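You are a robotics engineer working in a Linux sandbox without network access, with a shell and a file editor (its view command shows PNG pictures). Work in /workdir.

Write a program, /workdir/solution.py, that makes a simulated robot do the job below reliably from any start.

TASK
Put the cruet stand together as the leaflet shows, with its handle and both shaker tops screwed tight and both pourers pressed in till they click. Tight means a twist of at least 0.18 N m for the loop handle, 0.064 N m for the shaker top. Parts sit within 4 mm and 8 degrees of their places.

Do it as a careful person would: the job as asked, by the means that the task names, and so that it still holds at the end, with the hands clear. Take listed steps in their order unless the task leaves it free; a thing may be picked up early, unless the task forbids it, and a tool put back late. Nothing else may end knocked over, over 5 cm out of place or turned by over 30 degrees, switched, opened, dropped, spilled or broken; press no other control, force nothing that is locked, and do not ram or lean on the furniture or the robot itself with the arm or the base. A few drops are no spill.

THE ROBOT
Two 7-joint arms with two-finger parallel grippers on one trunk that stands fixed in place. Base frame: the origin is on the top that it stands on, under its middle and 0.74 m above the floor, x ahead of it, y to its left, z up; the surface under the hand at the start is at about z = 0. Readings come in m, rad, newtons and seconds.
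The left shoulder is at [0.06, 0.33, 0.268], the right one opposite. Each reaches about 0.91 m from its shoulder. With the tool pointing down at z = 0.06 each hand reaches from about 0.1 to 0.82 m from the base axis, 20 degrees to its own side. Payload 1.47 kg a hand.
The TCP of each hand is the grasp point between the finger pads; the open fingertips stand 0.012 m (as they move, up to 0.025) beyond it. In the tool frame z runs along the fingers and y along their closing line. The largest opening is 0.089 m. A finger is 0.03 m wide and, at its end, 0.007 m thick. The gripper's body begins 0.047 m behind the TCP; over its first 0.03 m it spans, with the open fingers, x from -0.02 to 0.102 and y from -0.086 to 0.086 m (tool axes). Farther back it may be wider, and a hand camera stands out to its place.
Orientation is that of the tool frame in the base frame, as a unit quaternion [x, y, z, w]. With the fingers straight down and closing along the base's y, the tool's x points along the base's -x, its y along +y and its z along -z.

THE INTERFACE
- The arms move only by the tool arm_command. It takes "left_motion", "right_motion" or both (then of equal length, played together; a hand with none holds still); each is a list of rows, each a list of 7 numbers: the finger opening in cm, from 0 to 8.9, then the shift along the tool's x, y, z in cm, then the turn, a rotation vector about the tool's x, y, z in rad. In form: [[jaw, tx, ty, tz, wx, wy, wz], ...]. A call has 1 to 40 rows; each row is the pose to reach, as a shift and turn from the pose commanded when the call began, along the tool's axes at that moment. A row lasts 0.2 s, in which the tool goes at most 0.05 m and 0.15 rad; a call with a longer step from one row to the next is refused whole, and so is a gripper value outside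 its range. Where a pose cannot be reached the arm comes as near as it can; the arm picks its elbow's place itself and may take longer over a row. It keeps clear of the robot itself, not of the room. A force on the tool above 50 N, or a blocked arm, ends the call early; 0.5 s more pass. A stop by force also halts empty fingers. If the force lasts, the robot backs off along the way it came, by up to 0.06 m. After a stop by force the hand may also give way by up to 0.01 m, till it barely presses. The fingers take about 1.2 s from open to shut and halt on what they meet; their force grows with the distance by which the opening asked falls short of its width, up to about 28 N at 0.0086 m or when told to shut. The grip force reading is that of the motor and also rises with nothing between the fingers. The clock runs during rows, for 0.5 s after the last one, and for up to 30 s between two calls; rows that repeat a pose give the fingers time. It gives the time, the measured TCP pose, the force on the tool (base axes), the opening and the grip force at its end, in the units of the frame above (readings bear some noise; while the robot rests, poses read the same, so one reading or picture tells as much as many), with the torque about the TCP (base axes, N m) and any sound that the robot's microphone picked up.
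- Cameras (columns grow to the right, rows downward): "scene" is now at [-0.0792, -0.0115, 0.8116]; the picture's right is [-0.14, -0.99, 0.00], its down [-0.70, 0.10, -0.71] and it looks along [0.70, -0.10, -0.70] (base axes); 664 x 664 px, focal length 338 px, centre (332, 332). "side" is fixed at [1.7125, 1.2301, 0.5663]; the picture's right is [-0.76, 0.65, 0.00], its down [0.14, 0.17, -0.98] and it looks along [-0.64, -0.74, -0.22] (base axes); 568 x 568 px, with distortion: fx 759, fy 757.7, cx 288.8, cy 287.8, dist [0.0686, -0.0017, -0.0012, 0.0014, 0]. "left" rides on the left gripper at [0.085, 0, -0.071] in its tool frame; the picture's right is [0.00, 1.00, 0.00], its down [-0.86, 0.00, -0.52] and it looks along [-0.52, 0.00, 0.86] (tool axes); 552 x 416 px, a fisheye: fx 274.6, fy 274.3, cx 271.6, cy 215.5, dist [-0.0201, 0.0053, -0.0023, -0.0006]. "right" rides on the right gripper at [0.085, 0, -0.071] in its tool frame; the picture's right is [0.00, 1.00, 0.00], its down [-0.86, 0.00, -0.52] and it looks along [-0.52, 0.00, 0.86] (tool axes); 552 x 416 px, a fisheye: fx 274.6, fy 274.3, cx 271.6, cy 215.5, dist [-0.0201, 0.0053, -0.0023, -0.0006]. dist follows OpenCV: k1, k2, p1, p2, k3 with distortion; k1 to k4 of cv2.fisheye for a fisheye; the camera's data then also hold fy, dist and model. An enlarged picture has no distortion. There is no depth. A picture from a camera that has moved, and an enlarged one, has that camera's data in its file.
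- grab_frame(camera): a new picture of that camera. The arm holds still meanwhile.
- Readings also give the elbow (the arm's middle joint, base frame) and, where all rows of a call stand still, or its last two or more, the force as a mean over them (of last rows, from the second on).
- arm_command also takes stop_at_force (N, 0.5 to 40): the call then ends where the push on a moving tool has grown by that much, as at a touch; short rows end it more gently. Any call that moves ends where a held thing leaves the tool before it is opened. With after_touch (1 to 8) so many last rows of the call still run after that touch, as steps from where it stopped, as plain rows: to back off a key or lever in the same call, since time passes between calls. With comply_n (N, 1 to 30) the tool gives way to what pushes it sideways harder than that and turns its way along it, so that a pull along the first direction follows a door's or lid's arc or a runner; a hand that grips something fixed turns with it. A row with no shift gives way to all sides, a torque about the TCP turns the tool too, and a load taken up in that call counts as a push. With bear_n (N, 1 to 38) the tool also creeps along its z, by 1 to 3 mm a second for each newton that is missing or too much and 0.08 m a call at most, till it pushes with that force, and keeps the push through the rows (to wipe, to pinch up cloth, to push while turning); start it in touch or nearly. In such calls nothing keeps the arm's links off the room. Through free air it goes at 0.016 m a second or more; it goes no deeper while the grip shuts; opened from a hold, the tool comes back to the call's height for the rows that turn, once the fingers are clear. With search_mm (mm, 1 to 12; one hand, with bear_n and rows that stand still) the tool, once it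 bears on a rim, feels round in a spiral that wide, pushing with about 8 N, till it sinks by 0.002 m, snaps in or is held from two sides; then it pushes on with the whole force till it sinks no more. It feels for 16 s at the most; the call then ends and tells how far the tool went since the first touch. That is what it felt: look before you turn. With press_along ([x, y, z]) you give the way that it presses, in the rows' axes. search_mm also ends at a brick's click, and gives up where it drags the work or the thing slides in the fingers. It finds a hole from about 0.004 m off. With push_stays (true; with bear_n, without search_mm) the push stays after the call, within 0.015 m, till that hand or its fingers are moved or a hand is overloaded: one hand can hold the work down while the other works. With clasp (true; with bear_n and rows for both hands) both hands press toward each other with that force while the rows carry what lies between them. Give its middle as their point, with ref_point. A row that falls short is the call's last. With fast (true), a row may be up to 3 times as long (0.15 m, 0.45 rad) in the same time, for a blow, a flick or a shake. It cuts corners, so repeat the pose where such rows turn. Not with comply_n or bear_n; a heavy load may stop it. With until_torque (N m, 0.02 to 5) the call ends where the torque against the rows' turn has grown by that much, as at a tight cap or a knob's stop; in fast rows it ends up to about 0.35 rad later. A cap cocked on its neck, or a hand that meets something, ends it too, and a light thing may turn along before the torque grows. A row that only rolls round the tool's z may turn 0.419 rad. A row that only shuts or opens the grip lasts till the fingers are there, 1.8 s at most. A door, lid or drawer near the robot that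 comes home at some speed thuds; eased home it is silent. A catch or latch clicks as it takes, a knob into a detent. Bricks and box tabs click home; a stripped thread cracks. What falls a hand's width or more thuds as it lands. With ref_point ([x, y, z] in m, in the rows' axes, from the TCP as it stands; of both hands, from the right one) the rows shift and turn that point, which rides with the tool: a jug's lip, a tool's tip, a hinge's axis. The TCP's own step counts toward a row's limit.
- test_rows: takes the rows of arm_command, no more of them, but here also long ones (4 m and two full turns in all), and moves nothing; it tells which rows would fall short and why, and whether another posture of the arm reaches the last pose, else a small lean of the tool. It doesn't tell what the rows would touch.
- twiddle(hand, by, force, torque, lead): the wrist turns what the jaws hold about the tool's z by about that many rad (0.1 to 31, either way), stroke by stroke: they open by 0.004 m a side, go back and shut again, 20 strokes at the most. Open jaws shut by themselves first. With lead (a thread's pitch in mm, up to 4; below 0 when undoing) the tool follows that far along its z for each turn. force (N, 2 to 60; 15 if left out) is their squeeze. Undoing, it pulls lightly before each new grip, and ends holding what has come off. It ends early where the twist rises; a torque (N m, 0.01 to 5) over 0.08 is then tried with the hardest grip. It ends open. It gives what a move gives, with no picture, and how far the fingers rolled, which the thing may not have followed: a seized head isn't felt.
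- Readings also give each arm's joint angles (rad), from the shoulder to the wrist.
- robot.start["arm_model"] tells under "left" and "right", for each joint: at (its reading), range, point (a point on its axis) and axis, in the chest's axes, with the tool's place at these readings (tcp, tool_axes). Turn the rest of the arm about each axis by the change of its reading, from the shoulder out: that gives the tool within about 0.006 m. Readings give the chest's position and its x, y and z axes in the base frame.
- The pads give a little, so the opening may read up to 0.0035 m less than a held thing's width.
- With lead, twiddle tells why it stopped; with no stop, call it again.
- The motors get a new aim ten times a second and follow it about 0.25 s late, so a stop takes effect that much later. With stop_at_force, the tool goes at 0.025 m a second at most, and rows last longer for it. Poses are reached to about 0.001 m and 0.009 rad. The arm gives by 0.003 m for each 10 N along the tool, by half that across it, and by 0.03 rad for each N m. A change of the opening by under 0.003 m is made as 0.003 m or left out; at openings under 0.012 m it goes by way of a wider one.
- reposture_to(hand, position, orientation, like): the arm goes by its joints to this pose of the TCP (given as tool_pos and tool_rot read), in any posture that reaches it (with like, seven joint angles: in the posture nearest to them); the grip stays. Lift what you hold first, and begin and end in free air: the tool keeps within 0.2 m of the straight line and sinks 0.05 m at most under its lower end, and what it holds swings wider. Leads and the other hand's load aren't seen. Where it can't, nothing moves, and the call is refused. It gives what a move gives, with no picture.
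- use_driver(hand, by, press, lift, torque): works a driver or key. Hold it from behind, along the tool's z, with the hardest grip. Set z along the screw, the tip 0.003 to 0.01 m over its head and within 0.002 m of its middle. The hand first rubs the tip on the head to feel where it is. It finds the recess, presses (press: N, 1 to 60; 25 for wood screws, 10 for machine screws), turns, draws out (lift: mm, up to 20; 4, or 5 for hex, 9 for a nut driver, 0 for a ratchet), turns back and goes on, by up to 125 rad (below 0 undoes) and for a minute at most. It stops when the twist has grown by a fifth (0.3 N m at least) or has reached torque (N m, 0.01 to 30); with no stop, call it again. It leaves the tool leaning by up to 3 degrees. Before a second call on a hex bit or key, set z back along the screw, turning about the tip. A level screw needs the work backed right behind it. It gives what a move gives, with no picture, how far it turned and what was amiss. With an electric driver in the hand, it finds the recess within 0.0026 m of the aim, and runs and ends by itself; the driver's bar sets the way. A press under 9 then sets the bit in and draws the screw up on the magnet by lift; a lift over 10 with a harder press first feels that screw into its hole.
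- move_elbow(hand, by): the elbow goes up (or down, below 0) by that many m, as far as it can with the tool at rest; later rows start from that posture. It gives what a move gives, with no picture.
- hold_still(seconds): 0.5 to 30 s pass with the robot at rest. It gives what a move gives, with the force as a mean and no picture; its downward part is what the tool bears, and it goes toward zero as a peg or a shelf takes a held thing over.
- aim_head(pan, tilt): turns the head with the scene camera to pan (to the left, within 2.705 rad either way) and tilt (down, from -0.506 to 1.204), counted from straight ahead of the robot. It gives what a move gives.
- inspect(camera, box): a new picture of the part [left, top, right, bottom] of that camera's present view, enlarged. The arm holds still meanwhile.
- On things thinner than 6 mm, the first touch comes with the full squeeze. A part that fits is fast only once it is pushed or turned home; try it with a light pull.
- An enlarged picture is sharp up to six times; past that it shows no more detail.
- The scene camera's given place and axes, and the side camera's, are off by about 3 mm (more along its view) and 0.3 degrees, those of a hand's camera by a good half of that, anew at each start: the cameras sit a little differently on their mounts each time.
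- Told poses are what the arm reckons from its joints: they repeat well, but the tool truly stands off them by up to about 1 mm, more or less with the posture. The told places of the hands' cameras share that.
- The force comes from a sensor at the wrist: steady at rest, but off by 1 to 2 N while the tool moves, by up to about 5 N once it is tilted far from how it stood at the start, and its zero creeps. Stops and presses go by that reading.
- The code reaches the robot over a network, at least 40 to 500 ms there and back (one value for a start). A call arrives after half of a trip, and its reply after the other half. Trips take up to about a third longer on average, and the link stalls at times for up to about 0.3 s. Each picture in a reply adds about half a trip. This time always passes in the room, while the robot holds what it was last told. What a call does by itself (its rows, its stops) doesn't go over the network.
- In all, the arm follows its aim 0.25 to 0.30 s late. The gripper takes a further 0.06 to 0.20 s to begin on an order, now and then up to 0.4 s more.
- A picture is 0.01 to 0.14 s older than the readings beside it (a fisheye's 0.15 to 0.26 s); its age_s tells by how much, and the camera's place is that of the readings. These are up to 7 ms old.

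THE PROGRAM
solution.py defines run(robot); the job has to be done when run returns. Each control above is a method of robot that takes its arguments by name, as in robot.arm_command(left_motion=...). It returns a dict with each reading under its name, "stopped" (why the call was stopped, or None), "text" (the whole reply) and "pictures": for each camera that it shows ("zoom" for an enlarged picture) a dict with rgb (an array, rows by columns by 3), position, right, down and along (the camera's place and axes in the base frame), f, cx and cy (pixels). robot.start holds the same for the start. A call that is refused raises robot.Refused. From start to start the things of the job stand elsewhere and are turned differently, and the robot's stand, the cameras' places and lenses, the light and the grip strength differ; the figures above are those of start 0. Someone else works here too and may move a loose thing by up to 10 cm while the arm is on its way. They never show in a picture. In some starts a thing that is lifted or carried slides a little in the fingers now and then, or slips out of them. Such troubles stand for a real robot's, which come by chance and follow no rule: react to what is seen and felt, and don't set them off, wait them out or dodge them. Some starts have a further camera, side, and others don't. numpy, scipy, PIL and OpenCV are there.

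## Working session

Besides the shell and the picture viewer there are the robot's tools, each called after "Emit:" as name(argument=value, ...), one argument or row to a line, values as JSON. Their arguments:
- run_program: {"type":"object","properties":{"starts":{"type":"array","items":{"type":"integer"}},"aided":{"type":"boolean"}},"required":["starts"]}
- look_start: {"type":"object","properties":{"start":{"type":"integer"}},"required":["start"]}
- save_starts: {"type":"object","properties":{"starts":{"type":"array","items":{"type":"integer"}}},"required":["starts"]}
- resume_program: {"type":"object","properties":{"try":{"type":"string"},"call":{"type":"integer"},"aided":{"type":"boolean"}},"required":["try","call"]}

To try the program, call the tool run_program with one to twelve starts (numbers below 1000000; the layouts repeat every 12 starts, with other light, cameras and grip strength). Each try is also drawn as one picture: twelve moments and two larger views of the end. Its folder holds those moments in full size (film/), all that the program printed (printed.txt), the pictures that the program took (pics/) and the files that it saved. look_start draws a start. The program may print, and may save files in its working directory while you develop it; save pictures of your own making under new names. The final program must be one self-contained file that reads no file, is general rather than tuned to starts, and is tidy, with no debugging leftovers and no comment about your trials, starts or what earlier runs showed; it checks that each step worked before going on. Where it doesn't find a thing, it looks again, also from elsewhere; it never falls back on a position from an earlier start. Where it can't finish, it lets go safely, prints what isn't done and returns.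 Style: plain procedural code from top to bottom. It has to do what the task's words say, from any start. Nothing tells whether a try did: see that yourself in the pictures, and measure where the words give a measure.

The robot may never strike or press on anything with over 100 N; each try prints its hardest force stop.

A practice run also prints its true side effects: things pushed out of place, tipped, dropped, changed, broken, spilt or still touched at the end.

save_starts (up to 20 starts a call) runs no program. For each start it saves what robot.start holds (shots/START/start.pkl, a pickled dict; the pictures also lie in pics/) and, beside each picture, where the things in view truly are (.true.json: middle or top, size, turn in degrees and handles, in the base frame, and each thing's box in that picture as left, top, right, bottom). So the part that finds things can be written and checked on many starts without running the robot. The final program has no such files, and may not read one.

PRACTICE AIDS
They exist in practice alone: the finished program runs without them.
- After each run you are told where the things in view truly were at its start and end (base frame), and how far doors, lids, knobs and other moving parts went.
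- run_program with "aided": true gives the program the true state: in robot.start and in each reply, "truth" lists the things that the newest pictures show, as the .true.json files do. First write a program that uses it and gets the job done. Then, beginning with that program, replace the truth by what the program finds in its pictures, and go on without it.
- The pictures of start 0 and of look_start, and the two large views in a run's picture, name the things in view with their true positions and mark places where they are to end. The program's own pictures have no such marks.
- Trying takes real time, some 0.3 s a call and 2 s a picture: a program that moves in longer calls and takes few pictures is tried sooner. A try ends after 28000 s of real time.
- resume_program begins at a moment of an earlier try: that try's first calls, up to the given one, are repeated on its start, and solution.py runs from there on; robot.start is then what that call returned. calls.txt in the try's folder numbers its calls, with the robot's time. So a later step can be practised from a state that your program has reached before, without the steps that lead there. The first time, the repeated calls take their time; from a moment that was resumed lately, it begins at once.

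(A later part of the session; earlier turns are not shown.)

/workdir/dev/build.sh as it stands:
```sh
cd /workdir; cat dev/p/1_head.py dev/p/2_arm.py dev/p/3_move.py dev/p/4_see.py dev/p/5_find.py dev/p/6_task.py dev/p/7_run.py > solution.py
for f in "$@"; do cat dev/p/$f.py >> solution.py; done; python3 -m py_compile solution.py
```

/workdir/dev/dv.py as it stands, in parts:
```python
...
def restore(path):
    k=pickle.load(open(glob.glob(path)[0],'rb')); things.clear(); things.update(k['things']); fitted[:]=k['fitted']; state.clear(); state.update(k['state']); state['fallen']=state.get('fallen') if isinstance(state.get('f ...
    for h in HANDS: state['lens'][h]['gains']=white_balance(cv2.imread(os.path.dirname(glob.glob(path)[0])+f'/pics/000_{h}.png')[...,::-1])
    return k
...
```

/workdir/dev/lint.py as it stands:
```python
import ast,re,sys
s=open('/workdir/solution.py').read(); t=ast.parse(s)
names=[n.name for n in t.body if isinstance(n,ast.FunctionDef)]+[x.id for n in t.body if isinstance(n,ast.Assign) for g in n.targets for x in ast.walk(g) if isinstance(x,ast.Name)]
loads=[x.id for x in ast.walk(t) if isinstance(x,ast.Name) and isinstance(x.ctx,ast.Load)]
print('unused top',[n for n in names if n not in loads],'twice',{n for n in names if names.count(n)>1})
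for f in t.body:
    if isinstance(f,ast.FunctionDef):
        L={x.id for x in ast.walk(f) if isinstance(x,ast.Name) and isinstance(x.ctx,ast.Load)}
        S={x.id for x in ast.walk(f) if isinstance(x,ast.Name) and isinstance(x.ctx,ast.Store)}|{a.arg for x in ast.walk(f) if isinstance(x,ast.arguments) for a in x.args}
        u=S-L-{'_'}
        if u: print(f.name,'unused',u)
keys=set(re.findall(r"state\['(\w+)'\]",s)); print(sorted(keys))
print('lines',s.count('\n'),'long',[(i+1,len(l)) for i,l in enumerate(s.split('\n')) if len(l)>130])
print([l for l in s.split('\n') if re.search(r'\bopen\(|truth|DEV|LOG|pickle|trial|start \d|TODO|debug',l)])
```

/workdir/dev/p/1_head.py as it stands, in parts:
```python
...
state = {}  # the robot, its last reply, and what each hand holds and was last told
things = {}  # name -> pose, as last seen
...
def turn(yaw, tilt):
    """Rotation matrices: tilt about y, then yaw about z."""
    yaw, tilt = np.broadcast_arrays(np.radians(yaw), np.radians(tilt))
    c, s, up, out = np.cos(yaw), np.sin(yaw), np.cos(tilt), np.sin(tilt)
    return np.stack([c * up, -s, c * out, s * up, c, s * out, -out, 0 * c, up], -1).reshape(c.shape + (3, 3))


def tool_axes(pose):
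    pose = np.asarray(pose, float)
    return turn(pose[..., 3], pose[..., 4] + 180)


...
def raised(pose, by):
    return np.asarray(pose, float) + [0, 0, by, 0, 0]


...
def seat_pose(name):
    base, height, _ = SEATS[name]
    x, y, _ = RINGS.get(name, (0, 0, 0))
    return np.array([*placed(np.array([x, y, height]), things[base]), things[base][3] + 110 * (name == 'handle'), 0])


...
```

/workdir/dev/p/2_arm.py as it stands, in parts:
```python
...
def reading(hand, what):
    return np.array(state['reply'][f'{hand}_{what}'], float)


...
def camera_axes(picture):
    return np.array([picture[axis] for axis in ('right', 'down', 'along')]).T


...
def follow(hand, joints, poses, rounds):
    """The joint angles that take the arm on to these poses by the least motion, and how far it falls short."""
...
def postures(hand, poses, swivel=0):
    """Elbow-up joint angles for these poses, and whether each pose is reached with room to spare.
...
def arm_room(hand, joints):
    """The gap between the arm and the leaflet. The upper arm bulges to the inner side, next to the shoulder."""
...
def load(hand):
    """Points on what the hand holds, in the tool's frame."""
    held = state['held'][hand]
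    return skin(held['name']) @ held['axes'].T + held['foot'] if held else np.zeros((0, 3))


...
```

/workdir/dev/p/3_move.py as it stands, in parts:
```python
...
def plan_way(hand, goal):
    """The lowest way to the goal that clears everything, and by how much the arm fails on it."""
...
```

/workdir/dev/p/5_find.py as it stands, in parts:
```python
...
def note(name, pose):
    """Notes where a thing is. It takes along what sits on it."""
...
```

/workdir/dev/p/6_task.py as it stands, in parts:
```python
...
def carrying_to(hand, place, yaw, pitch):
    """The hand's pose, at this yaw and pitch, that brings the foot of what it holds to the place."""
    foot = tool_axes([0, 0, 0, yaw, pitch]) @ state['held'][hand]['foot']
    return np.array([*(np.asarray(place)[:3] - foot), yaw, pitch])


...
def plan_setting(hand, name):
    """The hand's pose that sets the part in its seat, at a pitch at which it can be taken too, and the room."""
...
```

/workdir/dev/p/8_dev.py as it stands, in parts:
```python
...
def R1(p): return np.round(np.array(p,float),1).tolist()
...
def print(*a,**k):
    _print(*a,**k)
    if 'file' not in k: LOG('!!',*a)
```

View /tmp/m.png

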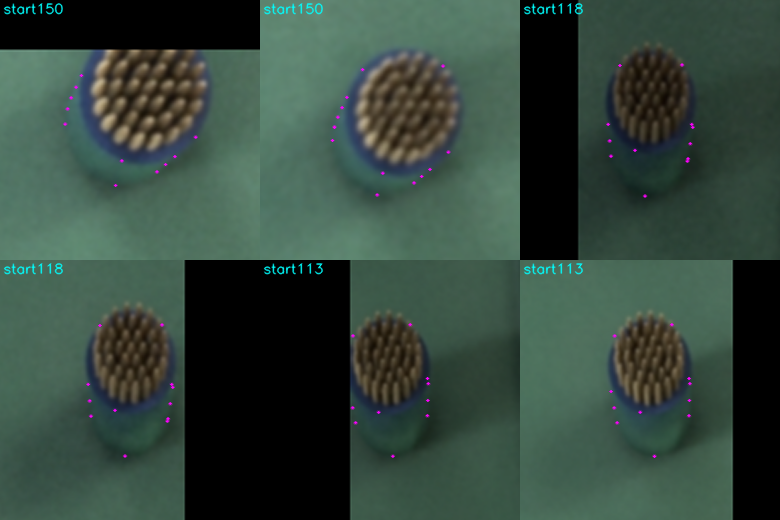

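```bash
cd /workdir; bash dev/build.sh; python3 dev/lint.py; wc -l solution.py; cp solution.py dev/sol_071.py; md5sum solution.py; diff dev/sol_067.py solution.py
```

```text
unused top [] twice set()
['aim', 'cloth', 'doubts', 'failed', 'fallen', 'held', 'jaw', 'lens', 'loose', 'model', 'opening', 'pose', 'reply', 'rest', 'robot', 'site', 'snapped', 'sunk', 'turned']
lines 1652 long []
[]
1652 solution.py
e5bb9ac34c4649c5b3f6b4d069ca8ad0  solution.py
790,792c790,792
<     """By how much these poses of the thing are marked down for earlier doubts."""
<     near = [np.linalg.norm(middle(name, poses) - place, axis=-1) < 15 for doubted, place in state['doubts'] if doubted == name]
<     return 0.12 * sum(near)
---
>     """By how much these poses of the thing are marked down: much at a place that is in doubt, and a little round it."""
>     gaps = [np.linalg.norm(middle(name, poses) - place, axis=-1) for doubted, place in state['doubts'] if doubted == name]
>     return sum(0.09 * (gap < 15) + 0.03 * (gap < 150) for gap in gaps)
802a803,805
>     sides = [things[tray][1] for tray in TRAYS if tray in things and tray != name]
>     if len(sides) == 2:  # far beyond the trays the table may have ended, and what shows there is the floor
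>         rates -= 0.15 * (np.abs(poses[:, 1] - np.mean(sides)) > np.ptp(sides) / 2 + 240)
943c946
<         known = name in things and name not in (state['loose'], *state['fallen']) and not doubts(name, things[name])
---
>         known = name in things and name not in (state['loose'], *state['fallen']) and doubts(name, things[name]) < 0.1
```

Emit:
run_program(
  starts=[151,152,153,154,155,162],
)

```text
start 151: the program ran to its end; ended at 1155 s after 632 calls; force stops 0; side effects: none; picture: runs/071_start151/film.png
truly, at the start (base frame, m): cruet stand dish middle [0.516, 0.134, 0.044], turned 83.0 degrees; ring carrier middle [0.42, -0.179, 0.038], turned 88.0 degrees; oil cruet middle [0.577, -0.13, 0.059], turned 88.0 degrees; vinegar cruet middle [0.397, 0.355, 0.059], turned 90.0 degrees; salt shaker middle [0.497, 0.355, 0.035], turned 90.0 degrees; pepper shaker middle [0.573, -0.21, 0.035], turned 88.0 degrees; toothpick holder middle [0.587, 0.35, 0.038], turned 90.0 degrees; loop handle middle [0.511, -0.283, 0.052], turned 88.0 degrees; pourer middle [0.411, 0.452, 0.016], turned -83.0 degrees; pourer middle [0.496, 0.588, 0.012], turned 29.0 degrees; shaker top middle [0.535, 0.417, 0.013], turned -179.0 degrees; shaker top middle [0.472, 0.435, 0.013], turned 14.0 degrees; right cruet tray middle [0.497, 0.425, 0.008], turned 90.0 degrees; cruet leaflet middle [0.176, -0.006, 0.133], turned 93.0 degrees; left cruet tray middle [0.474, -0.201, 0.01], turned 88.0 degrees
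truly, at the end (base frame, m): cruet stand dish middle [0.498, 0.067, 0.044], turned 39.0 degrees; ring carrier middle [0.505, 0.072, 0.04], turned 128.0 degrees; oil cruet middle [0.498, 0.02, 0.061], turned 138.0 degrees; vinegar cruet middle [0.454, 0.077, 0.061], turned 81.0 degrees; salt shaker middle [0.548, 0.045, 0.037], turned -33.0 degrees; pepper shaker middle [0.491, 0.119, 0.037], turned 126.0 degrees; toothpick holder middle [0.538, 0.098, 0.04], turned 149.0 degrees; loop handle middle [0.498, 0.067, 0.122], turned -50.0 degrees; pourer middle [0.498, 0.02, 0.131], turned -79.0 degrees; pourer middle [0.454, 0.077, 0.131], turned -132.0 degrees; shaker top middle [0.491, 0.119, 0.065], turned -91.0 degrees; shaker top middle [0.548, 0.045, 0.065], turned -19.0 degrees; right cruet tray middle [0.497, 0.425, 0.008], turned 90.0 degrees; red staff t-shirt middle [0.463, 0.737, 0.044], its own corners (two of the hem, then the upper outer ends) [[0.472, 0.642, 0.005], [0.444, 0.747, 0.002], [0.592, 0.656, 0.012], [0.403, 0.667, 0.001]], the middle of its top edge [0.495, 0.848, 0.005], 12% lying open; left cruet tray middle [0.474, -0.201, 0.01], turned 88.0 degrees
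Mishap: the fingers did not get hold of the top 2.
The cruet stand is together.

start 152: the program ran to its end; ended at 1141 s after 609 calls; force stops 0; side effects: none; picture: runs/071_start152/film.png
truly, at the start (base frame, m): cruet stand dish middle [0.613, -0.135, 0.044], turned 176.0 degrees; ring carrier middle [0.492, -0.409, 0.038], turned 91.0 degrees; oil cruet middle [0.646, -0.353, 0.059], turned 91.0 degrees; vinegar cruet middle [0.447, 0.105, 0.059], turned 90.0 degrees; salt shaker middle [0.547, 0.105, 0.035], turned 90.0 degrees; pepper shaker middle [0.647, -0.433, 0.035], turned 91.0 degrees; toothpick holder middle [0.637, 0.1, 0.038], turned 90.0 degrees; loop handle middle [0.587, -0.508, 0.052], turned 91.0 degrees; pourer middle [0.629, 0.316, 0.015], turned 66.0 degrees; pourer middle [0.481, 0.153, 0.016], turned 159.0 degrees; shaker top middle [0.584, 0.162, 0.013], turned 5.0 degrees; shaker top middle [0.553, 0.342, 0.009], turned 46.0 degrees; cruet leaflet middle [0.223, -0.028, 0.133], turned 100.0 degrees; right cruet tray middle [0.547, 0.175, 0.008], turned 90.0 degrees
truly, at the end (base frame, m): cruet stand dish middle [0.501, -0.101, 0.044], turned -112.0 degrees; ring carrier middle [0.493, -0.098, 0.04], turned -111.0 degrees; oil cruet middle [0.541, -0.08, 0.061], turned 120.0 degrees; vinegar cruet middle [0.517, -0.145, 0.061], turned 80.0 degrees; salt shaker middle [0.494, -0.049, 0.037], turned 83.0 degrees; pepper shaker middle [0.458, -0.135, 0.037], turned -83.0 degrees; toothpick holder middle [0.453, -0.084, 0.04], turned -170.0 degrees; loop handle middle [0.501, -0.101, 0.122], turned -111.0 degrees; pourer middle [0.541, -0.08, 0.131], turned 35.0 degrees; pourer middle [0.517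, -0.145, 0.131], turned -109.0 degrees; shaker top middle [0.458, -0.135, 0.065], turned -49.0 degrees; shaker top middle [0.494, -0.049, 0.065], turned 151.0 degrees; red staff t-shirt middle [0.513, 0.487, 0.044], its own corners (two of the hem, then the upper outer ends) [[0.521, 0.392, 0.005], [0.494, 0.497, 0.002], [0.642, 0.406, 0.012], [0.453, 0.417, 0.001]], the middle of its top edge [0.545, 0.597, 0.005], 12% lying open; left cruet tray middle [0.547, -0.429, 0.01], turned 91.0 degrees
The cruet stand is together.

start 153: the program ran to its end; ended at 1354 s after 718 calls; force stops 0; side effects: none; picture: runs/071_start153/film.png
truly, at the start (base frame, m): cruet stand dish middle [0.589, -0.125, 0.044], turned -151.0 degrees; ring carrier middle [0.476, -0.408, 0.038], turned 87.0 degrees; oil cruet middle [0.633, -0.362, 0.059], turned 87.0 degrees; vinegar cruet middle [0.463, 0.099, 0.059], turned 90.0 degrees; salt shaker middle [0.563, 0.099, 0.035], turned 90.0 degrees; pepper shaker middle [0.629, -0.442, 0.035], turned 87.0 degrees; toothpick holder middle [0.653, 0.093, 0.038], turned 90.0 degrees; loop handle middle [0.565, -0.513, 0.052], turned 87.0 degrees; pourer middle [0.527, 0.221, 0.016], turned -136.0 degrees; pourer middle [0.449, 0.318, 0.014], turned 109.0 degrees; shaker top middle [0.624, 0.272, 0.013], turned 17.0 degrees; shaker top middle [0.58, 0.18, 0.013], turned 35.0 degrees; cruet leaflet middle [0.231, -0.037, 0.133], turned 98.0 degrees; right cruet tray middle [0.563, 0.169, 0.008], turned 90.0 degrees; left cruet tray middle [0.529, -0.431, 0.01], turned 87.0 degrees; red staff t-shirt middle [0.513, 0.487, 0.044], its own corners (two of the hem, then the upper outer ends) [[0.521, 0.392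, 0.005], [0.494, 0.497, 0.002], [0.642, 0.406, 0.012], [0.453, 0.417, 0.001]], the middle of its top edge [0.545, 0.597, 0.005], 12% lying open
truly, at the end (base frame, m): cruet stand dish middle [0.502, -0.104, 0.044], turned -132.0 degrees; ring carrier middle [0.496, -0.099, 0.04], turned -131.0 degrees; oil cruet middle [0.549, -0.097, 0.061], turned 98.0 degrees; vinegar cruet middle [0.5, -0.151, 0.061], turned 49.0 degrees; salt shaker middle [0.513, -0.053, 0.037], turned 93.0 degrees; pepper shaker middle [0.45, -0.123, 0.037], turned -117.0 degrees; toothpick holder middle [0.464, -0.07, 0.04], turned 154.0 degrees; loop handle middle [0.502, -0.104, 0.122], turned -131.0 degrees; pourer middle [0.549, -0.097, 0.131], turned 58.0 degrees; pourer middle [0.5, -0.151, 0.131], turned -108.0 degrees; shaker top middle [0.513, -0.053, 0.065], turned -60.0 degrees; shaker top middle [0.45, -0.123, 0.065], turned 51.0 degrees; red staff t-shirt middle [0.513, 0.487, 0.044], its own corners (two of the hem, then the upper outer ends) [[0.521, 0.392, 0.005], [0.494, 0.497, 0.002], [0.642, 0.406, 0.012], [0.453, 0.417, 0.001]], the middle of its top edge [0.545, 0.597, 0.005], 12% lying open; left cruet tray middle [0.529, -0.431, 0.01], turned 87.0 degrees
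Mishap: the dish is not where it should be.
The cruet stand is together.

start 154: the program ran to its end; ended at 1131 s after 629 calls; force stops 0; side effects: none; picture: runs/071_start154/film.png
truly, at the start (base frame, m): cruet stand dish middle [0.637, -0.096, 0.044], turned 179.0 degrees; ring carrier middle [0.498, -0.452, 0.038], turned 80.0 degrees; oil cruet middle [0.659, -0.424, 0.059], turned 80.0 degrees; vinegar cruet middle [0.456, 0.109, 0.059], turned 87.0 degrees; salt shaker middle [0.556, 0.104, 0.035], turned 87.0 degrees; pepper shaker middle [0.646, -0.503, 0.035], turned 80.0 degrees; toothpick holder middle [0.646, 0.095, 0.038], turned 87.0 degrees; loop handle middle [0.574, -0.566, 0.052], turned 80.0 degrees; pourer middle [0.459, 0.224, 0.016], turned -68.0 degrees; pourer middle [0.51, 0.162, 0.016], turned 151.0 degrees; shaker top middle [0.583, 0.154, 0.013], turned 40.0 degrees; shaker top middle [0.664, 0.19, 0.013], turned 177.0 degrees; cruet leaflet middle [0.232, -0.117, 0.133], turned 92.0 degrees; right cruet tray middle [0.56, 0.174, 0.008], turned 87.0 degrees
truly, at the end (base frame, m): cruet stand dish middle [0.5, -0.102, 0.044], turned -132.0 degrees; ring carrier middle [0.494, -0.097, 0.04], turned -132.0 degrees; oil cruet middle [0.547, -0.095, 0.061], turned 100.0 degrees; vinegar cruet middle [0.498, -0.15, 0.061], turned 59.0 degrees; salt shaker middle [0.513, -0.05, 0.037], turned 87.0 degrees; pepper shaker middle [0.448, -0.121, 0.037], turned -66.0 degrees; toothpick holder middle [0.463, -0.069, 0.04], turned -69.0 degrees; loop handle middle [0.5, -0.102, 0.122], turned -133.0 degrees; pourer middle [0.547, -0.095, 0.131], turned 69.0 degrees; pourer middle [0.498, -0.15, 0.131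], turned -131.0 degrees; shaker top middle [0.513, -0.05, 0.065], turned -160.0 degrees; shaker top middle [0.448, -0.121, 0.065], turned 89.0 degrees; red staff t-shirt middle [0.513, 0.487, 0.044], its own corners (two of the hem, then the upper outer ends) [[0.521, 0.392, 0.005], [0.494, 0.497, 0.002], [0.642, 0.406, 0.012], [0.453, 0.417, 0.001]], the middle of its top edge [0.545, 0.597, 0.005], 12% lying open; left cruet tray middle [0.548, -0.481, 0.01], turned 80.0 degrees
The cruet stand is together.

start 155: the program ran to its end; ended at 1387 s after 664 calls; force stops 0; side effects: none; picture: runs/071_start155/film.png
truly, at the start (base frame, m): cruet stand dish middle [0.524, -0.066, 0.044], turned 64.0 degrees; ring carrier middle [0.431, -0.323, 0.038], turned 92.0 degrees; oil cruet middle [0.583, -0.263, 0.059], turned 92.0 degrees; vinegar cruet middle [0.397, 0.255, 0.059], turned 90.0 degrees; salt shaker middle [0.497, 0.255, 0.035], turned 90.0 degrees; pepper shaker middle [0.586, -0.343, 0.035], turned 92.0 degrees; toothpick holder middle [0.587, 0.25, 0.038], turned 90.0 degrees; loop handle middle [0.528, -0.42, 0.052], turned 92.0 degrees; pourer middle [0.514, 0.468, 0.014], turned 93.0 degrees; pourer middle [0.441, 0.425, 0.016], turned -75.0 degrees; shaker top middle [0.478, 0.334, 0.013], turned 153.0 degrees; shaker top middle [0.401, 0.365, 0.013], turned -43.0 degrees; right cruet tray middle [0.497, 0.325, 0.008], turned 90.0 degrees; cruet leaflet middle [0.164, 0.015, 0.133], turned 88.0 degrees; red staff t-shirt middle [0.462, 0.637, 0.044], its own corners (two of the hem, then the upper outer ends) [[0.471, 0.543, 0.005], [0.443, 0.647, 0.002], [0.592, 0.556, 0.012], [0.403, 0.567, 0.001]], the middle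 of its top edge [0.495, 0.748, 0.005], 12% lying open
truly, at the end (base frame, m): cruet stand dish middle [0.504, 0.009, 0.044], turned 39.0 degrees; ring carrier middle [0.51, 0.014, 0.04], turned 129.0 degrees; oil cruet middle [0.504, -0.039, 0.061], turned 153.0 degrees; vinegar cruet middle [0.458, 0.018, 0.061], turned 89.0 degrees; salt shaker middle [0.553, -0.012, 0.037], turned -39.0 degrees; pepper shaker middle [0.495, 0.06, 0.037], turned 148.0 degrees; toothpick holder middle [0.544, 0.04, 0.04], turned 159.0 degrees; loop handle middle [0.504, 0.009, 0.122], turned 131.0 degrees; pourer middle [0.504, -0.039, 0.131], turned -120.0 degrees; pourer middle [0.458, 0.018, 0.131], turned -128.0 degrees; shaker top middle [0.495, 0.06, 0.065], turned 90.0 degrees; shaker top middle [0.553, -0.012, 0.065], turned 138.0 degrees; red staff t-shirt middle [0.462, 0.637, 0.044], its own corners (two of the hem, then the upper outer ends) [[0.471, 0.543, 0.005], [0.443, 0.647, 0.002], [0.592, 0.556, 0.012], [0.403, 0.567, 0.001]], the middle of its top edge [0.495, 0.748, 0.005], 12% lying open; left cruet tray middle [0.486, -0.341, 0.01], turned 92.0 degrees; right cruet tray middle [0.497, 0.325, 0.008], turned 90.0 degrees
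Mishap: the top 2 is not where it should be.
The cruet stand is together.

start 162: the program ran to its end; ended at 1071 s after 598 calls; force stops 0; side effects: none; picture: runs/071_start162/film.png
truly, at the start (base frame, m): cruet stand dish middle [0.563, -0.037, 0.044], turned 49.0 degrees; ring carrier middle [0.437, -0.322, 0.038], turned 81.0 degrees; oil cruet middle [0.598, -0.293, 0.059], turned 81.0 degrees; vinegar cruet middle [0.39, 0.263, 0.059], turned 89.0 degrees; salt shaker middle [0.49, 0.261, 0.035], turned 89.0 degrees; pepper shaker middle [0.585, -0.371, 0.035], turned 81.0 degrees; toothpick holder middle [0.579, 0.254, 0.038], turned 89.0 degrees; loop handle middle [0.514, -0.436, 0.052], turned 81.0 degrees; pourer middle [0.446, 0.473, 0.015], turned 97.0 degrees; pourer middle [0.391, 0.329, 0.016], turned -118.0 degrees; shaker top middle [0.607, 0.337, 0.013], turned -64.0 degrees; shaker top middle [0.481, 0.35, 0.013], turned 137.0 degrees; cruet leaflet middle [0.169, 0.002, 0.133], turned 87.0 degrees; right cruet tray middle [0.491, 0.331, 0.008], turned 89.0 degrees; left cruet tray middle [0.487, -0.35, 0.01], turned 81.0 degrees
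truly, at the end (base frame, m): cruet stand dish middle [0.501, 0.007, 0.044], turned -51.0 degrees; ring carrier middle [0.508, 0.012, 0.04], turned 129.0 degrees; oil cruet middle [0.502, -0.04, 0.061], turned 152.0 degrees; vinegar cruet middle [0.457, 0.017, 0.061], turned 86.0 degrees; salt shaker middle [0.551, -0.014, 0.037], turned -33.0 degrees; pepper shaker middle [0.493, 0.06, 0.037], turned -81.0 degrees; toothpick holder middle [0.541, 0.038, 0.04], turned 128.0 degrees; loop handle middle [0.501, 0.007, 0.122], turned 131.0 degrees; pourer middle [0.457, 0.017, 0.131], turned -140.0 degrees; pourer middle [0.502, -0.04, 0.131], turned -120.0 degrees; shaker top middle [0.493, 0.06, 0.065], turned -65.0 degrees; shaker top middle [0.551, -0.014, 0.065], turned -104.0 degrees; red staff t-shirt middle [0.463, 0.637, 0.044], its own corners (two of the hem, then the upper outer ends) [[0.472, 0.542, 0.005], [0.444, 0.647, 0.002], [0.592, 0.556, 0.012], [0.403, 0.567, 0.001]], the middle of its top edge [0.495, 0.748, 0.005], 12% lying open; left cruet tray middle [0.487, -0.35, 0.01], turned 81.0 degrees; right cruet tray middle [0.491, 0.331, 0.008], turned 89.0 degrees
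The cruet stand is together.
```

View /workdir/runs/071_start162/film.png

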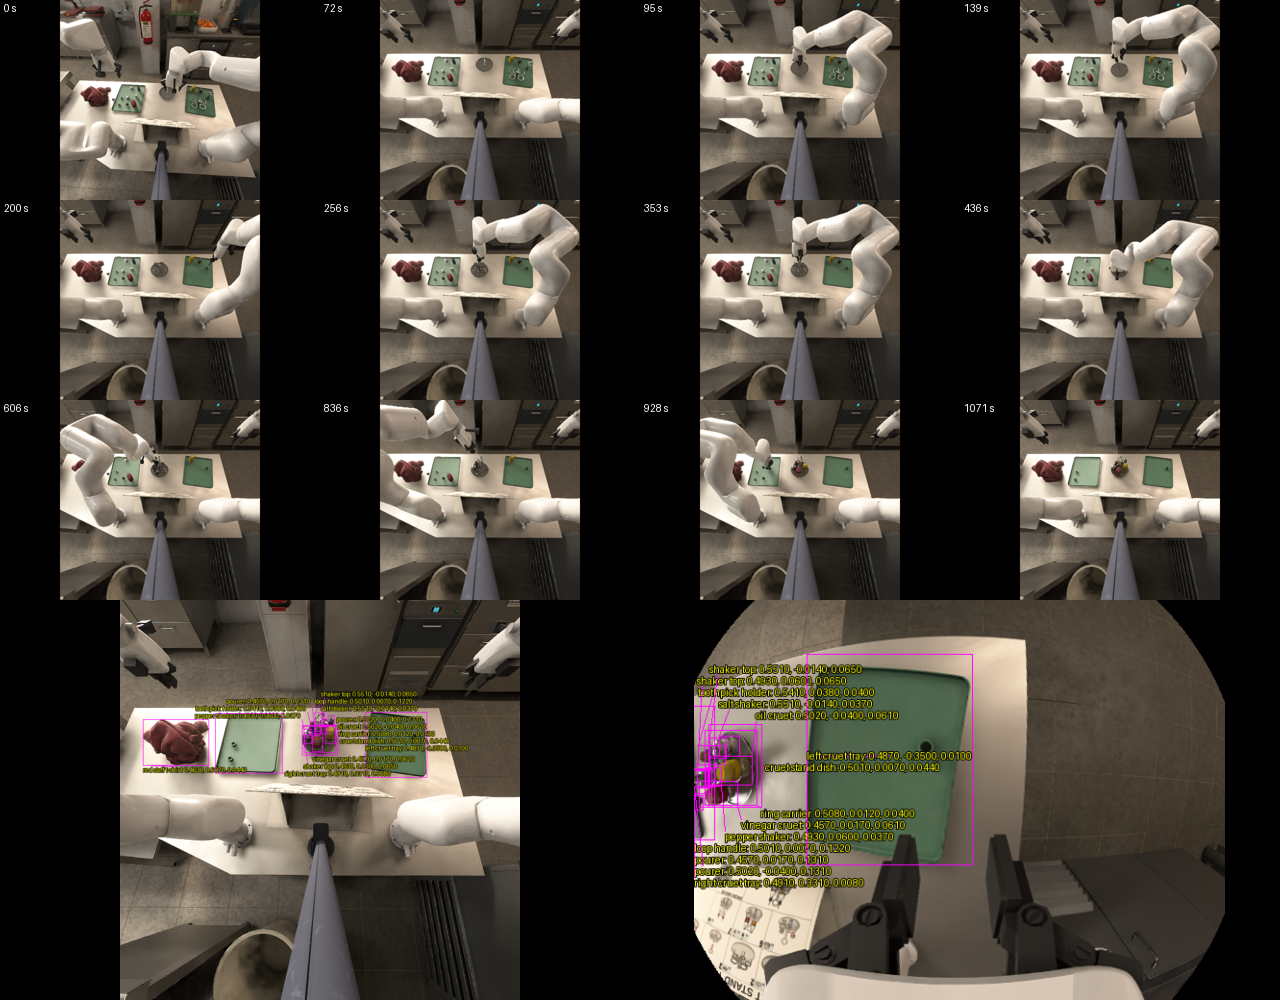

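Emit:
run_program(
  starts=[156,157,158,159,160,161],
)

```text
start 156: the program ran to its end; ended at 1364 s after 760 calls; force stops 0; side effects: none; picture: runs/072_start156/film.png
truly, at the start (base frame, m): cruet stand dish middle [0.567, -0.191, 0.044], turned -154.0 degrees; ring carrier middle [0.497, -0.463, 0.038], turned 78.0 degrees; oil cruet middle [0.66, -0.443, 0.059], turned 78.0 degrees; vinegar cruet middle [0.447, 0.105, 0.059], turned 90.0 degrees; salt shaker middle [0.547, 0.105, 0.035], turned 90.0 degrees; pepper shaker middle [0.642, -0.521, 0.035], turned 78.0 degrees; toothpick holder middle [0.637, 0.1, 0.038], turned 90.0 degrees; loop handle middle [0.568, -0.581, 0.052], turned 78.0 degrees; pourer middle [0.484, 0.172, 0.016], turned -130.0 degrees; pourer middle [0.447, 0.282, 0.016], turned -134.0 degrees; shaker top middle [0.542, 0.334, 0.009], turned -163.0 degrees; shaker top middle [0.647, 0.332, 0.009], turned 12.0 degrees; cruet leaflet middle [0.222, -0.08, 0.133], turned 88.0 degrees; right cruet tray middle [0.547, 0.175, 0.008], turned 90.0 degrees
truly, at the end (base frame, m): cruet stand dish middle [0.503, -0.1, 0.044], turned -113.0 degrees; ring carrier middle [0.496, -0.097, 0.04], turned -113.0 degrees; oil cruet middle [0.545, -0.079, 0.061], turned 108.0 degrees; vinegar cruet middle [0.518, -0.145, 0.061], turned 70.0 degrees; salt shaker middle [0.497, -0.047, 0.037], turned 71.0 degrees; pepper shaker middle [0.46, -0.133, 0.037], turned -22.0 degrees; toothpick holder middle [0.457, -0.08, 0.04], turned -171.0 degrees; loop handle middle [0.503, -0.1, 0.122], turned -113.0 degrees; pourer middle [0.545, -0.079, 0.131], turned 35.0 degrees; pourer middle [0.518, -0.145, 0.131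], turned -111.0 degrees; shaker top middle [0.46, -0.133, 0.065], turned 58.0 degrees; shaker top middle [0.497, -0.047, 0.065], turned 98.0 degrees; red staff t-shirt middle [0.513, 0.487, 0.044], its own corners (two of the hem, then the upper outer ends) [[0.521, 0.392, 0.005], [0.494, 0.497, 0.002], [0.642, 0.406, 0.012], [0.453, 0.417, 0.001]], the middle of its top edge [0.545, 0.597, 0.005], 12% lying open; left cruet tray middle [0.546, -0.494, 0.01], turned 78.0 degrees
Mishap: the pepper has slipped out of the fingers.
Mishap: the pepper has slipped out of the fingers.
The cruet stand is together.

start 157: the program ran to its end; ended at 1087 s after 591 calls; force stops 0; side effects: none; picture: runs/072_start157/film.png
truly, at the start (base frame, m): cruet stand dish middle [0.516, 0.138, 0.044], turned 177.0 degrees; ring carrier middle [0.425, -0.17, 0.038], turned 99.0 degrees; oil cruet middle [0.569, -0.092, 0.059], turned 99.0 degrees; vinegar cruet middle [0.411, 0.348, 0.059], turned 90.0 degrees; salt shaker middle [0.511, 0.349, 0.035], turned 90.0 degrees; pepper shaker middle [0.581, -0.171, 0.035], turned 99.0 degrees; toothpick holder middle [0.601, 0.344, 0.038], turned 90.0 degrees; loop handle middle [0.533, -0.254, 0.052], turned 99.0 degrees; pourer middle [0.417, 0.42, 0.016], turned 71.0 degrees; pourer middle [0.606, 0.579, 0.012], turned 175.0 degrees; shaker top middle [0.495, 0.446, 0.013], turned 137.0 degrees; shaker top middle [0.565, 0.394, 0.013], turned 75.0 degrees; left cruet tray middle [0.482, -0.181, 0.01], turned 99.0 degrees; cruet leaflet middle [0.169, 0.005, 0.133], turned 89.0 degrees; right cruet tray middle [0.511, 0.419, 0.008], turned 90.0 degrees
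truly, at the end (base frame, m): cruet stand dish middle [0.499, 0.098, 0.044], turned 128.0 degrees; ring carrier middle [0.505, 0.103, 0.04], turned 129.0 degrees; oil cruet middle [0.497, 0.051, 0.061], turned 134.0 degrees; vinegar cruet middle [0.454, 0.106, 0.061], turned 90.0 degrees; salt shaker middle [0.549, 0.077, 0.037], turned -33.0 degrees; pepper shaker middle [0.491, 0.15, 0.037], turned 179.0 degrees; toothpick holder middle [0.539, 0.129, 0.04], turned 170.0 degrees; loop handle middle [0.499, 0.098, 0.122], turned -47.0 degrees; pourer middle [0.498, 0.051, 0.131], turned -98.0 degrees; pourer middle [0.454, 0.106, 0.131], turned -128.0 degrees; shaker top middle [0.549, 0.077, 0.065], turned 143.0 degrees; shaker top middle [0.491, 0.15, 0.065], turned -135.0 degrees; right cruet tray middle [0.511, 0.419, 0.008], turned 90.0 degrees; red staff t-shirt middle [0.463, 0.737, 0.044], its own corners (two of the hem, then the upper outer ends) [[0.472, 0.642, 0.005], [0.444, 0.747, 0.002], [0.592, 0.656, 0.012], [0.403, 0.667, 0.001]], the middle of its top edge [0.495, 0.848, 0.005], 12% lying open
The cruet stand is together.

start 158: the program ran to its end; ended at 1218 s after 627 calls; force stops 0; side effects: none; picture: runs/072_start158/film.png
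truly, at the start (base frame, m): cruet stand dish middle [0.638, -0.126, 0.044], turned -172.0 degrees; ring carrier middle [0.466, -0.446, 0.038], turned 86.0 degrees; oil cruet middle [0.624, -0.401, 0.059], turned 86.0 degrees; vinegar cruet middle [0.447, 0.105, 0.059], turned 90.0 degrees; salt shaker middle [0.547, 0.105, 0.035], turned 90.0 degrees; pepper shaker middle [0.619, -0.481, 0.035], turned 86.0 degrees; toothpick holder middle [0.637, 0.1, 0.038], turned 90.0 degrees; loop handle middle [0.554, -0.552, 0.052], turned 86.0 degrees; pourer middle [0.598, 0.222, 0.016], turned -60.0 degrees; pourer middle [0.594, 0.294, 0.017], turned -76.0 degrees; shaker top middle [0.491, 0.182, 0.013], turned -74.0 degrees; shaker top middle [0.505, 0.341, 0.009], turned 60.0 degrees; cruet leaflet middle [0.223, -0.061, 0.133], turned 90.0 degrees; right cruet tray middle [0.547, 0.175, 0.008], turned 90.0 degrees; red staff t-shirt middle [0.513, 0.487, 0.044], its own corners (two of the hem, then the upper outer ends) [[0.521, 0.392, 0.005], [0.494, 0.497, 0.002], [0.642, 0.406, 0.012], [0.453, 0.417, 0.001]], the middle of its top edge [0.545, 0.597, 0.005], 12% lying open
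truly, at the end (base frame, m): cruet stand dish middle [0.499, -0.102, 0.044], turned -131.0 degrees; ring carrier middle [0.493, -0.097, 0.04], turned -132.0 degrees; oil cruet middle [0.545, -0.095, 0.061], turned 105.0 degrees; vinegar cruet middle [0.498, -0.15, 0.061], turned 49.0 degrees; salt shaker middle [0.511, -0.051, 0.037], turned 66.0 degrees; pepper shaker middle [0.447, -0.12, 0.037], turned -69.0 degrees; toothpick holder middle [0.461, -0.068, 0.04], turned 169.0 degrees; loop handle middle [0.499, -0.102, 0.122], turned -132.0 degrees; pourer middle [0.545, -0.095, 0.131], turned 62.0 degrees; pourer middle [0.498, -0.15, 0.131], turned -107.0 degrees; shaker top middle [0.447, -0.12, 0.065], turned -68.0 degrees; shaker top middle [0.511, -0.051, 0.065], turned 136.0 degrees; red staff t-shirt middle [0.513, 0.487, 0.044], its own corners (two of the hem, then the upper outer ends) [[0.521, 0.392, 0.005], [0.494, 0.497, 0.002], [0.642, 0.406, 0.012], [0.453, 0.417, 0.001]], the middle of its top edge [0.545, 0.597, 0.005], 12% lying open; left cruet tray middle [0.519, -0.469, 0.01], turned 86.0 degrees
The cruet stand is together.

start 159: the program ran to its end; ended at 1100 s after 619 calls; force stops 0; side effects: none; picture: runs/072_start159/film.png
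truly, at the start (base frame, m): cruet stand dish middle [0.522, -0.132, 0.044], turned 4.0 degrees; ring carrier middle [0.448, -0.5, 0.038], turned 91.0 degrees; oil cruet middle [0.601, -0.443, 0.059], turned 91.0 degrees; vinegar cruet middle [0.447, 0.105, 0.059], turned 90.0 degrees; salt shaker middle [0.547, 0.105, 0.035], turned 90.0 degrees; pepper shaker middle [0.602, -0.523, 0.035], turned 91.0 degrees; toothpick holder middle [0.637, 0.1, 0.038], turned 90.0 degrees; loop handle middle [0.543, -0.599, 0.052], turned 91.0 degrees; pourer middle [0.543, 0.19, 0.016], turned -87.0 degrees; pourer middle [0.451, 0.175, 0.016], turned 150.0 degrees; shaker top middle [0.599, 0.204, 0.013], turned -80.0 degrees; shaker top middle [0.484, 0.338, 0.009], turned -84.0 degrees; cruet leaflet middle [0.227, -0.126, 0.133], turned 88.0 degrees; right cruet tray middle [0.547, 0.175, 0.008], turned 90.0 degrees
truly, at the end (base frame, m): cruet stand dish middle [0.504, -0.1, 0.044], turned 49.0 degrees; ring carrier middle [0.499, -0.094, 0.04], turned -131.0 degrees; oil cruet middle [0.552, -0.093, 0.061], turned 109.0 degrees; vinegar cruet middle [0.503, -0.147, 0.061], turned 60.0 degrees; salt shaker middle [0.516, -0.048, 0.037], turned 87.0 degrees; pepper shaker middle [0.453, -0.117, 0.037], turned -79.0 degrees; toothpick holder middle [0.467, -0.067, 0.04], turned 168.0 degrees; loop handle middle [0.504, -0.1, 0.122], turned -132.0 degrees; pourer middle [0.552, -0.093, 0.131], turned 63.0 degrees; pourer middle [0.503, -0.147, 0.131], turned -129.0 degrees; shaker top middle [0.453, -0.117, 0.065], turned 159.0 degrees; shaker top middle [0.516, -0.048, 0.065], turned 1.0 degrees; red staff t-shirt middle [0.513, 0.487, 0.044], its own corners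 (two of the hem, then the upper outer ends) [[0.521, 0.392, 0.005], [0.494, 0.497, 0.002], [0.642, 0.406, 0.012], [0.453, 0.417, 0.001]], the middle of its top edge [0.545, 0.597, 0.005], 12% lying open; left cruet tray middle [0.502, -0.519, 0.01], turned 91.0 degrees
The cruet stand is together.

start 160: the program ran to its end; ended at 1298 s after 672 calls; force stops 0; side effects: none; picture: runs/072_start160/film.png
truly, at the start (base frame, m): cruet stand dish middle [0.627, -0.084, 0.044], turned -78.0 degrees; ring carrier middle [0.467, -0.416, 0.038], turned 93.0 degrees; oil cruet middle [0.619, -0.353, 0.059], turned 93.0 degrees; vinegar cruet middle [0.447, 0.105, 0.059], turned 90.0 degrees; salt shaker middle [0.547, 0.105, 0.035], turned 90.0 degrees; pepper shaker middle [0.623, -0.433, 0.035], turned 93.0 degrees; toothpick holder middle [0.637, 0.1, 0.038], turned 90.0 degrees; loop handle middle [0.566, -0.511, 0.052], turned 93.0 degrees; pourer middle [0.485, 0.283, 0.016], turned -39.0 degrees; pourer middle [0.657, 0.176, 0.016], turned 58.0 degrees; shaker top middle [0.591, 0.345, 0.009], turned -152.0 degrees; shaker top middle [0.556, 0.157, 0.013], turned -49.0 degrees; right cruet tray middle [0.547, 0.175, 0.008], turned 90.0 degrees; cruet leaflet middle [0.219, -0.264, 0.133], turned 91.0 degrees; red staff t-shirt middle [0.512, 0.487, 0.044], its own corners (two of the hem, then the upper outer ends) [[0.521, 0.393, 0.005], [0.493, 0.497, 0.002], [0.642, 0.406, 0.012], [0.453, 0.417, 0.001]], the middle of its top edge [0.545, 0.598, 0.005], 12% lying open
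truly, at the end (base frame, m): cruet stand dish middle [0.505, -0.099, 0.044], turned -41.0 degrees; ring carrier middle [0.499, -0.093, 0.04], turned -131.0 degrees; oil cruet middle [0.553, -0.091, 0.061], turned 101.0 degrees; vinegar cruet middle [0.505, -0.146, 0.061], turned 59.0 degrees; salt shaker middle [0.517, -0.047, 0.037], turned 52.0 degrees; pepper shaker middle [0.454, -0.117, 0.037], turned -81.0 degrees; toothpick holder middle [0.467, -0.066, 0.04], turned 179.0 degrees; loop handle middle [0.505, -0.099, 0.122], turned -132.0 degrees; pourer middle [0.505, -0.146, 0.131], turned -111.0 degrees; pourer middle [0.553, -0.091, 0.131], turned 63.0 degrees; shaker top middle [0.517, -0.047, 0.065], turned -81.0 degrees; shaker top middle [0.454, -0.117, 0.065], turned 117.0 degrees; red staff t-shirt middle [0.512, 0.487, 0.044], its own corners (two of the hem, then the upper outer ends) [[0.521, 0.393, 0.005], [0.493, 0.497, 0.002], [0.642, 0.406, 0.012], [0.453, 0.417, 0.001]], the middle of its top edge [0.545, 0.598, 0.005], 12% lying open; left cruet tray middle [0.523, -0.433, 0.01], turned 93.0 degrees; cruet leaflet middle [0.219, -0.264, 0.133], turned 91.0 degrees
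Mishap: the fingers did not get hold of the top 2.
The cruet stand is together.

start 161: the program ran to its end; ended at 1556 s after 911 calls; force stops 0; side effects: none; picture: runs/072_start161/film.png
truly, at the start (base frame, m): cruet stand dish middle [0.586, -0.139, 0.044], turned 12.0 degrees; ring carrier middle [0.47, -0.462, 0.038], turned 98.0 degrees; oil cruet middle [0.616, -0.387, 0.059], turned 98.0 degrees; vinegar cruet middle [0.468, 0.095, 0.059], turned 96.0 degrees; salt shaker middle [0.567, 0.106, 0.035], turned 96.0 degrees; pepper shaker middle [0.627, -0.466, 0.035], turned 98.0 degrees; toothpick holder middle [0.657, 0.111, 0.038], turned 96.0 degrees; loop handle middle [0.577, -0.548, 0.052], turned 98.0 degrees; pourer middle [0.673, 0.288, 0.016], turned -13.0 degrees; pourer middle [0.584, 0.257, 0.016], turned -43.0 degrees; shaker top middle [0.468, 0.194, 0.013], turned 83.0 degrees; shaker top middle [0.56, 0.185, 0.013], turned 75.0 degrees; cruet leaflet middle [0.223, -0.038, 0.133], turned 86.0 degrees; right cruet tray middle [0.56, 0.176, 0.008], turned 96.0 degrees; red staff t-shirt middle [0.513, 0.487, 0.044], its own corners (two of the hem, then the upper outer ends) [[0.521, 0.392, 0.005], [0.494, 0.497, 0.002], [0.642, 0.406, 0.012], [0.453, 0.417, 0.001]], the middle of its top edge [0.545, 0.597, 0.005], 12% lying open
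truly, at the end (base frame, m): cruet stand dish middle [0.535, -0.1, 0.044], turned -71.0 degrees; ring carrier middle [0.542, -0.098, 0.04], turned 109.0 degrees; oil cruet middle [0.519, -0.145, 0.061], turned -3.0 degrees; vinegar cruet middle [0.494, -0.076, 0.061], turned -48.0 degrees; salt shaker middle [0.574, -0.136, 0.037], turned -99.0 degrees; pepper shaker middle [0.543, -0.048, 0.037], turned -173.0 degrees; toothpick holder middle [0.582, -0.084, 0.04], turned -164.0 degrees; loop handle middle [0.535, -0.1, 0.122], turned 109.0 degrees; pourer middle [0.519, -0.145, 0.131], turned -169.0 degrees; pourer middle [0.494, -0.076, 0.131], turned 151.0 degrees; shaker top middle [0.574, -0.136, 0.065], turned -154.0 degrees; shaker top middle [0.543, -0.048, 0.065], turned -45.0 degrees; red staff t-shirt middle [0.513, 0.487, 0.044], its own corners (two of the hem, then the upper outer ends) [[0.521, 0.392, 0.005], [0.494, 0.497, 0.002], [0.642, 0.406, 0.012], [0.453, 0.417, 0.001]], the middle of its top edge [0.545, 0.597, 0.005], 12% lying open; left cruet tray middle [0.527, -0.474, 0.01], turned 98.0 degrees
Mishap: the salt has slipped out of the fingers.
Mishap: the left hand has no way to where it should go.
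Mishap: the left hand has no way to where it should go.
Mishap: the left hand has no way to where it should go.
The cruet stand is together.
```

```bash
cd /workdir; cat > dev/pics.py <<'E'
"""lists the hand poses of an unaided run's close pictures (surveys collapsed)"""
import sys
exec(open('/workdir/dev/dv.py').read())
def listing(run):
    out=[]
    for f in sorted(glob.glob(f'/workdir/runs/{run}/pics/*_zoom.png'),key=lambda f:int(os.path.basename(f).split('_')[0]))[1:]:
        p=json.load(open(f[:-4]+'.json'))
        A=camera_axes(p); C=np.array([[0,1,0],[-0.857,0,-0.515],[-0.515,0,0.857]]).T
        tool=A@C.T; tcp=1000*np.array(p['position'])-tool@[85,0,-71]
        out.append((int(os.path.basename(f).split('_')[0]),*tcp.round().astype(int).tolist(),round(np.degrees(np.arctan2(-tool[0,1],tool[1,1]))),round(np.degrees(np.arctan2(tool[2,0],-tool[2,2])))))
    return out
if __name__=='__main__':
    import json
    for run in sys.argv[1:]:
        L=listing(run); print(run)
        for i,r in enumerate(L):
            if r[3]>300 and i>24 and L[i-1][3]<300: print('  before survey',r[0],L[i-3:i]); j=i+24; print('   after',L[j:j+3])
E
python3 dev/pics.py 071_start151 072_start160 072_start161
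```

```text
071_start151
  before survey 406 [(392, 499, 69, 210, 170, 0), (395, 537, 417, 94, -120, 30), (397, 535, 417, 90, -120, 30)]
   after [(441, 526, 512, 94, -110, 30), (443, 526, 512, 89, -110, 30), (450, 439, 134, 121, 120, 30)]
072_start160
  before survey 407 [(395, 545, -63, 147, 50, 30), (397, 557, 160, 93, 110, 30), (399, 556, 158, 89, 110, 30)]
   after [(445, 608, 185, 93, -50, 30), (447, 608, 183, 89, -50, 30), (454, 419, -72, 121, 170, 30)]
072_start161
  before survey 308 [(292, 531, -98, 211, -149, 0), (297, 568, 106, 128, 160, -20), (299, 566, 107, 123, 160, -20)]
   after [(345, 550, 100, 99, 120, 0), (347, 551, 100, 94, 120, 0), (357, 644, 145, 96, 100, 0)]
  before survey 664 [(644, 582, -92, 190, -170, 0), (650, 467, 95, 187, 150, 0), (652, 467, 95, 182, 150, 0)]
   after [(701, 468, 94, 187, 150, 0), (703, 469, 95, 182, 150, 0), (715, 468, 100, 340, -180, 15)]
  before survey 715 [(696, 470, -479, 340, 180, 15), (701, 468, 94, 187, 150, 0), (703, 469, 95, 182, 150, 0)]
   after [(754, 469, 93, 187, 150, 0), (756, 469, 93, 182, 150, 0), (768, 469, 100, 340, -180, 15)]
  before survey 768 [(749, 471, -478, 340, -180, 15), (754, 469, 93, 187, 150, 0), (756, 469, 93, 182, 150, 0)]
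   after [(807, 534, -101, 210, -131, 0), (809, 533, -100, 206, -131, 0), (819, 534, -101, 211, -171, 0)]
```

```bash
cd /workdir; cat > /tmp/t3.py <<'E'
exec(open('/workdir/dev/dv.py').read())
k=restore('/workdir/runs/070_start149/a081.pkl'); print({n:R1(things[n]) for n in ('dish','vinegar','handle','leaflet')}, state['pose'])
hand='left'; name='vinegar'
note('dish',np.array([533,-100,0,things['dish'][3],0]))
state['failed']=[]
for it in range(4):
    goal,gap=plan_setting(hand,name); print('goal',R1(goal),round(gap,1), 'elbow',[round(postures(hand,raised(goal,h))[0][0,3],2) for h in (0,60,184)])
    grip=np.array([468,94,127,150,0.]); tool=tool_axes(grip)
    state['held'][hand]=dict(name=name,origin=grip,foot=(things[name][:3]-grip[:3])@tool*[1,0,1],axes=tool.T@turn(grip[3],0))
    state['jaw'][hand]=0; state['pose'][hand]=grip
    r=dict(state['reply']); r['left_tool_pos']=grip[:3]/1000; r['left_tool_rot']=Rotation.from_matrix(tool).as_quat(); r['left_joint angles']=postures(hand,grip)[0][0]; r['left_gripper_width']=0.021; state['reply']=r
    lookout=carrying_to(hand,raised(seat_pose(name),33+16+8),*goal[3:])
    way,fault=plan_way(hand,lookout); print('  fault',round(fault,1),'top',way[:,2].max().round(),R1(lookout))
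    state['failed'].append(lookout); state['held'][hand]=None
E
python3 /tmp/t3.py
```

```text
{'dish': [542.5, -103.3, 0.0, -131.8, 0.0], 'vinegar': [468.0, 94.2, 4.0, 0.0, 0.0], 'handle': [542.5, -103.3, 74.0, 318.7, 0.0], 'leaflet': [222.5, -36.5, 0.0, -3.8, 0.0]} {'left': array([470., 480., 340., 180.,  15.]), 'right': array([ 588.8 ,  -96.6 ,  189.3 , -179.89,    0.11])}
goal [531.1, -147.0, 129.0, 110.0, 0.0] 6.0 elbow [np.float64(1.15), np.float64(1.03), np.float64(0.6)]
  fault 321.2 top 831.0 [531.1, -147.1, 186.0, 110.0, 0.0]
goal [531.1, -147.0, 129.0, 270.0, 0.0] 6 elbow [np.float64(1.15), np.float64(1.03), np.float64(0.61)]
  fault 353.7 top 831.0 [531.1, -146.9, 186.0, 270.0, 0.0]
goal [531.1, -147.0, 129.0, 80.0, 0.0] 6.0 elbow [np.float64(1.15), np.float64(1.03), np.float64(0.6)]
  fault 348.0 top 831.0 [531.0, -147.1, 186.0, 80.0, 0.0]
goal [531.1, -147.0, 129.0, 140.0, 0.0] 6.0 elbow [np.float64(1.15), np.float64(1.03), np.float64(0.6)]
  fault 321.9 top 831.0 [531.2, -147.1, 186.0, 140.0, 0.0]
```

```bash
cd /workdir; sed -i "s/^state\['failed'\]=\[\]/state['failed']=[]; state['pose']['right']=station('right',480)/" /tmp/t3.py; cat >> /tmp/t3.py <<'E'
    i=np.argmax(way[:,2]); J=reading(hand,'joint angles')[None]; o=[]
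    for p in way:
        J,s=follow(hand,J,p[None],2); o.append((*p[:4].round(),round(J[0,3],2),round(s[0]),round(arm_room(hand,J)[0])))
    if it==0: print(np.array(o)[::4])
E
python3 /tmp/t3.py
```

```text
{'dish': [542.5, -103.3, 0.0, -131.8, 0.0], 'vinegar': [468.0, 94.2, 4.0, 0.0, 0.0], 'handle': [542.5, -103.3, 74.0, 318.7, 0.0], 'leaflet': [222.5, -36.5, 0.0, -3.8, 0.0]} {'left': array([470., 480., 340., 180.,  15.]), 'right': array([ 588.8 ,  -96.6 ,  189.3 , -179.89,    0.11])}
goal [531.1, -147.0, 129.0, 110.0, 0.0] 6.0 elbow [np.float64(1.15), np.float64(1.03), np.float64(0.6)]
  fault 9.2 top 311.0 [531.1, -147.1, 186.0, 110.0, 0.0]
[[ 468.     94.    127.    150.      2.19    0.    113.  ]
 [ 468.     94.    148.    150.      2.16    0.    113.  ]
 [ 455.     69.    160.    143.      2.14    0.    115.  ]
 [ 443.     43.    160.    136.      2.12    0.    117.  ]
 [ 430.     18.    160.    130.      2.1     0.    118.  ]
 [ 417.     -7.    160.    123.      2.07    0.    119.  ]
 [ 404.    -32.    160.    116.      2.03    0.    119.  ]
 [ 396.    -56.    160.    110.      1.98    0.    119.  ]
 [ 420.    -72.    172.    110.      1.85    0.    116.  ]
 [ 443.    -88.    220.    110.      1.64    0.    113.  ]
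 [ 467.   -104.    268.    110.      1.37    0.    107.  ]
 [ 490.   -119.    307.    110.      1.04    0.     95.  ]
 [ 513.   -135.    311.    110.      0.69    0.     72.  ]
 [ 531.   -147.    309.    110.      0.47   11.     54.  ]]
goal [531.1, -147.0, 129.0, 270.0, 0.0] 6 elbow [np.float64(1.15), np.float64(1.03), np.float64(0.61)]
  fault 8.8 top 311.0 [531.1, -146.9, 186.0, 270.0, 0.0]
goal [531.1, -147.0, 129.0, 80.0, 0.0] 6.0 elbow [np.float64(1.15), np.float64(1.03), np.float64(0.6)]
  fault 9.2 top 311.0 [531.0, -147.1, 186.0, 80.0, 0.0]
goal [531.1, -147.0, 129.0, 140.0, 0.0] 6.0 elbow [np.float64(1.15), np.float64(1.03), np.float64(0.6)]
  fault 9.2 top 311.0 [531.2, -147.1, 186.0, 140.0, 0.0]
```

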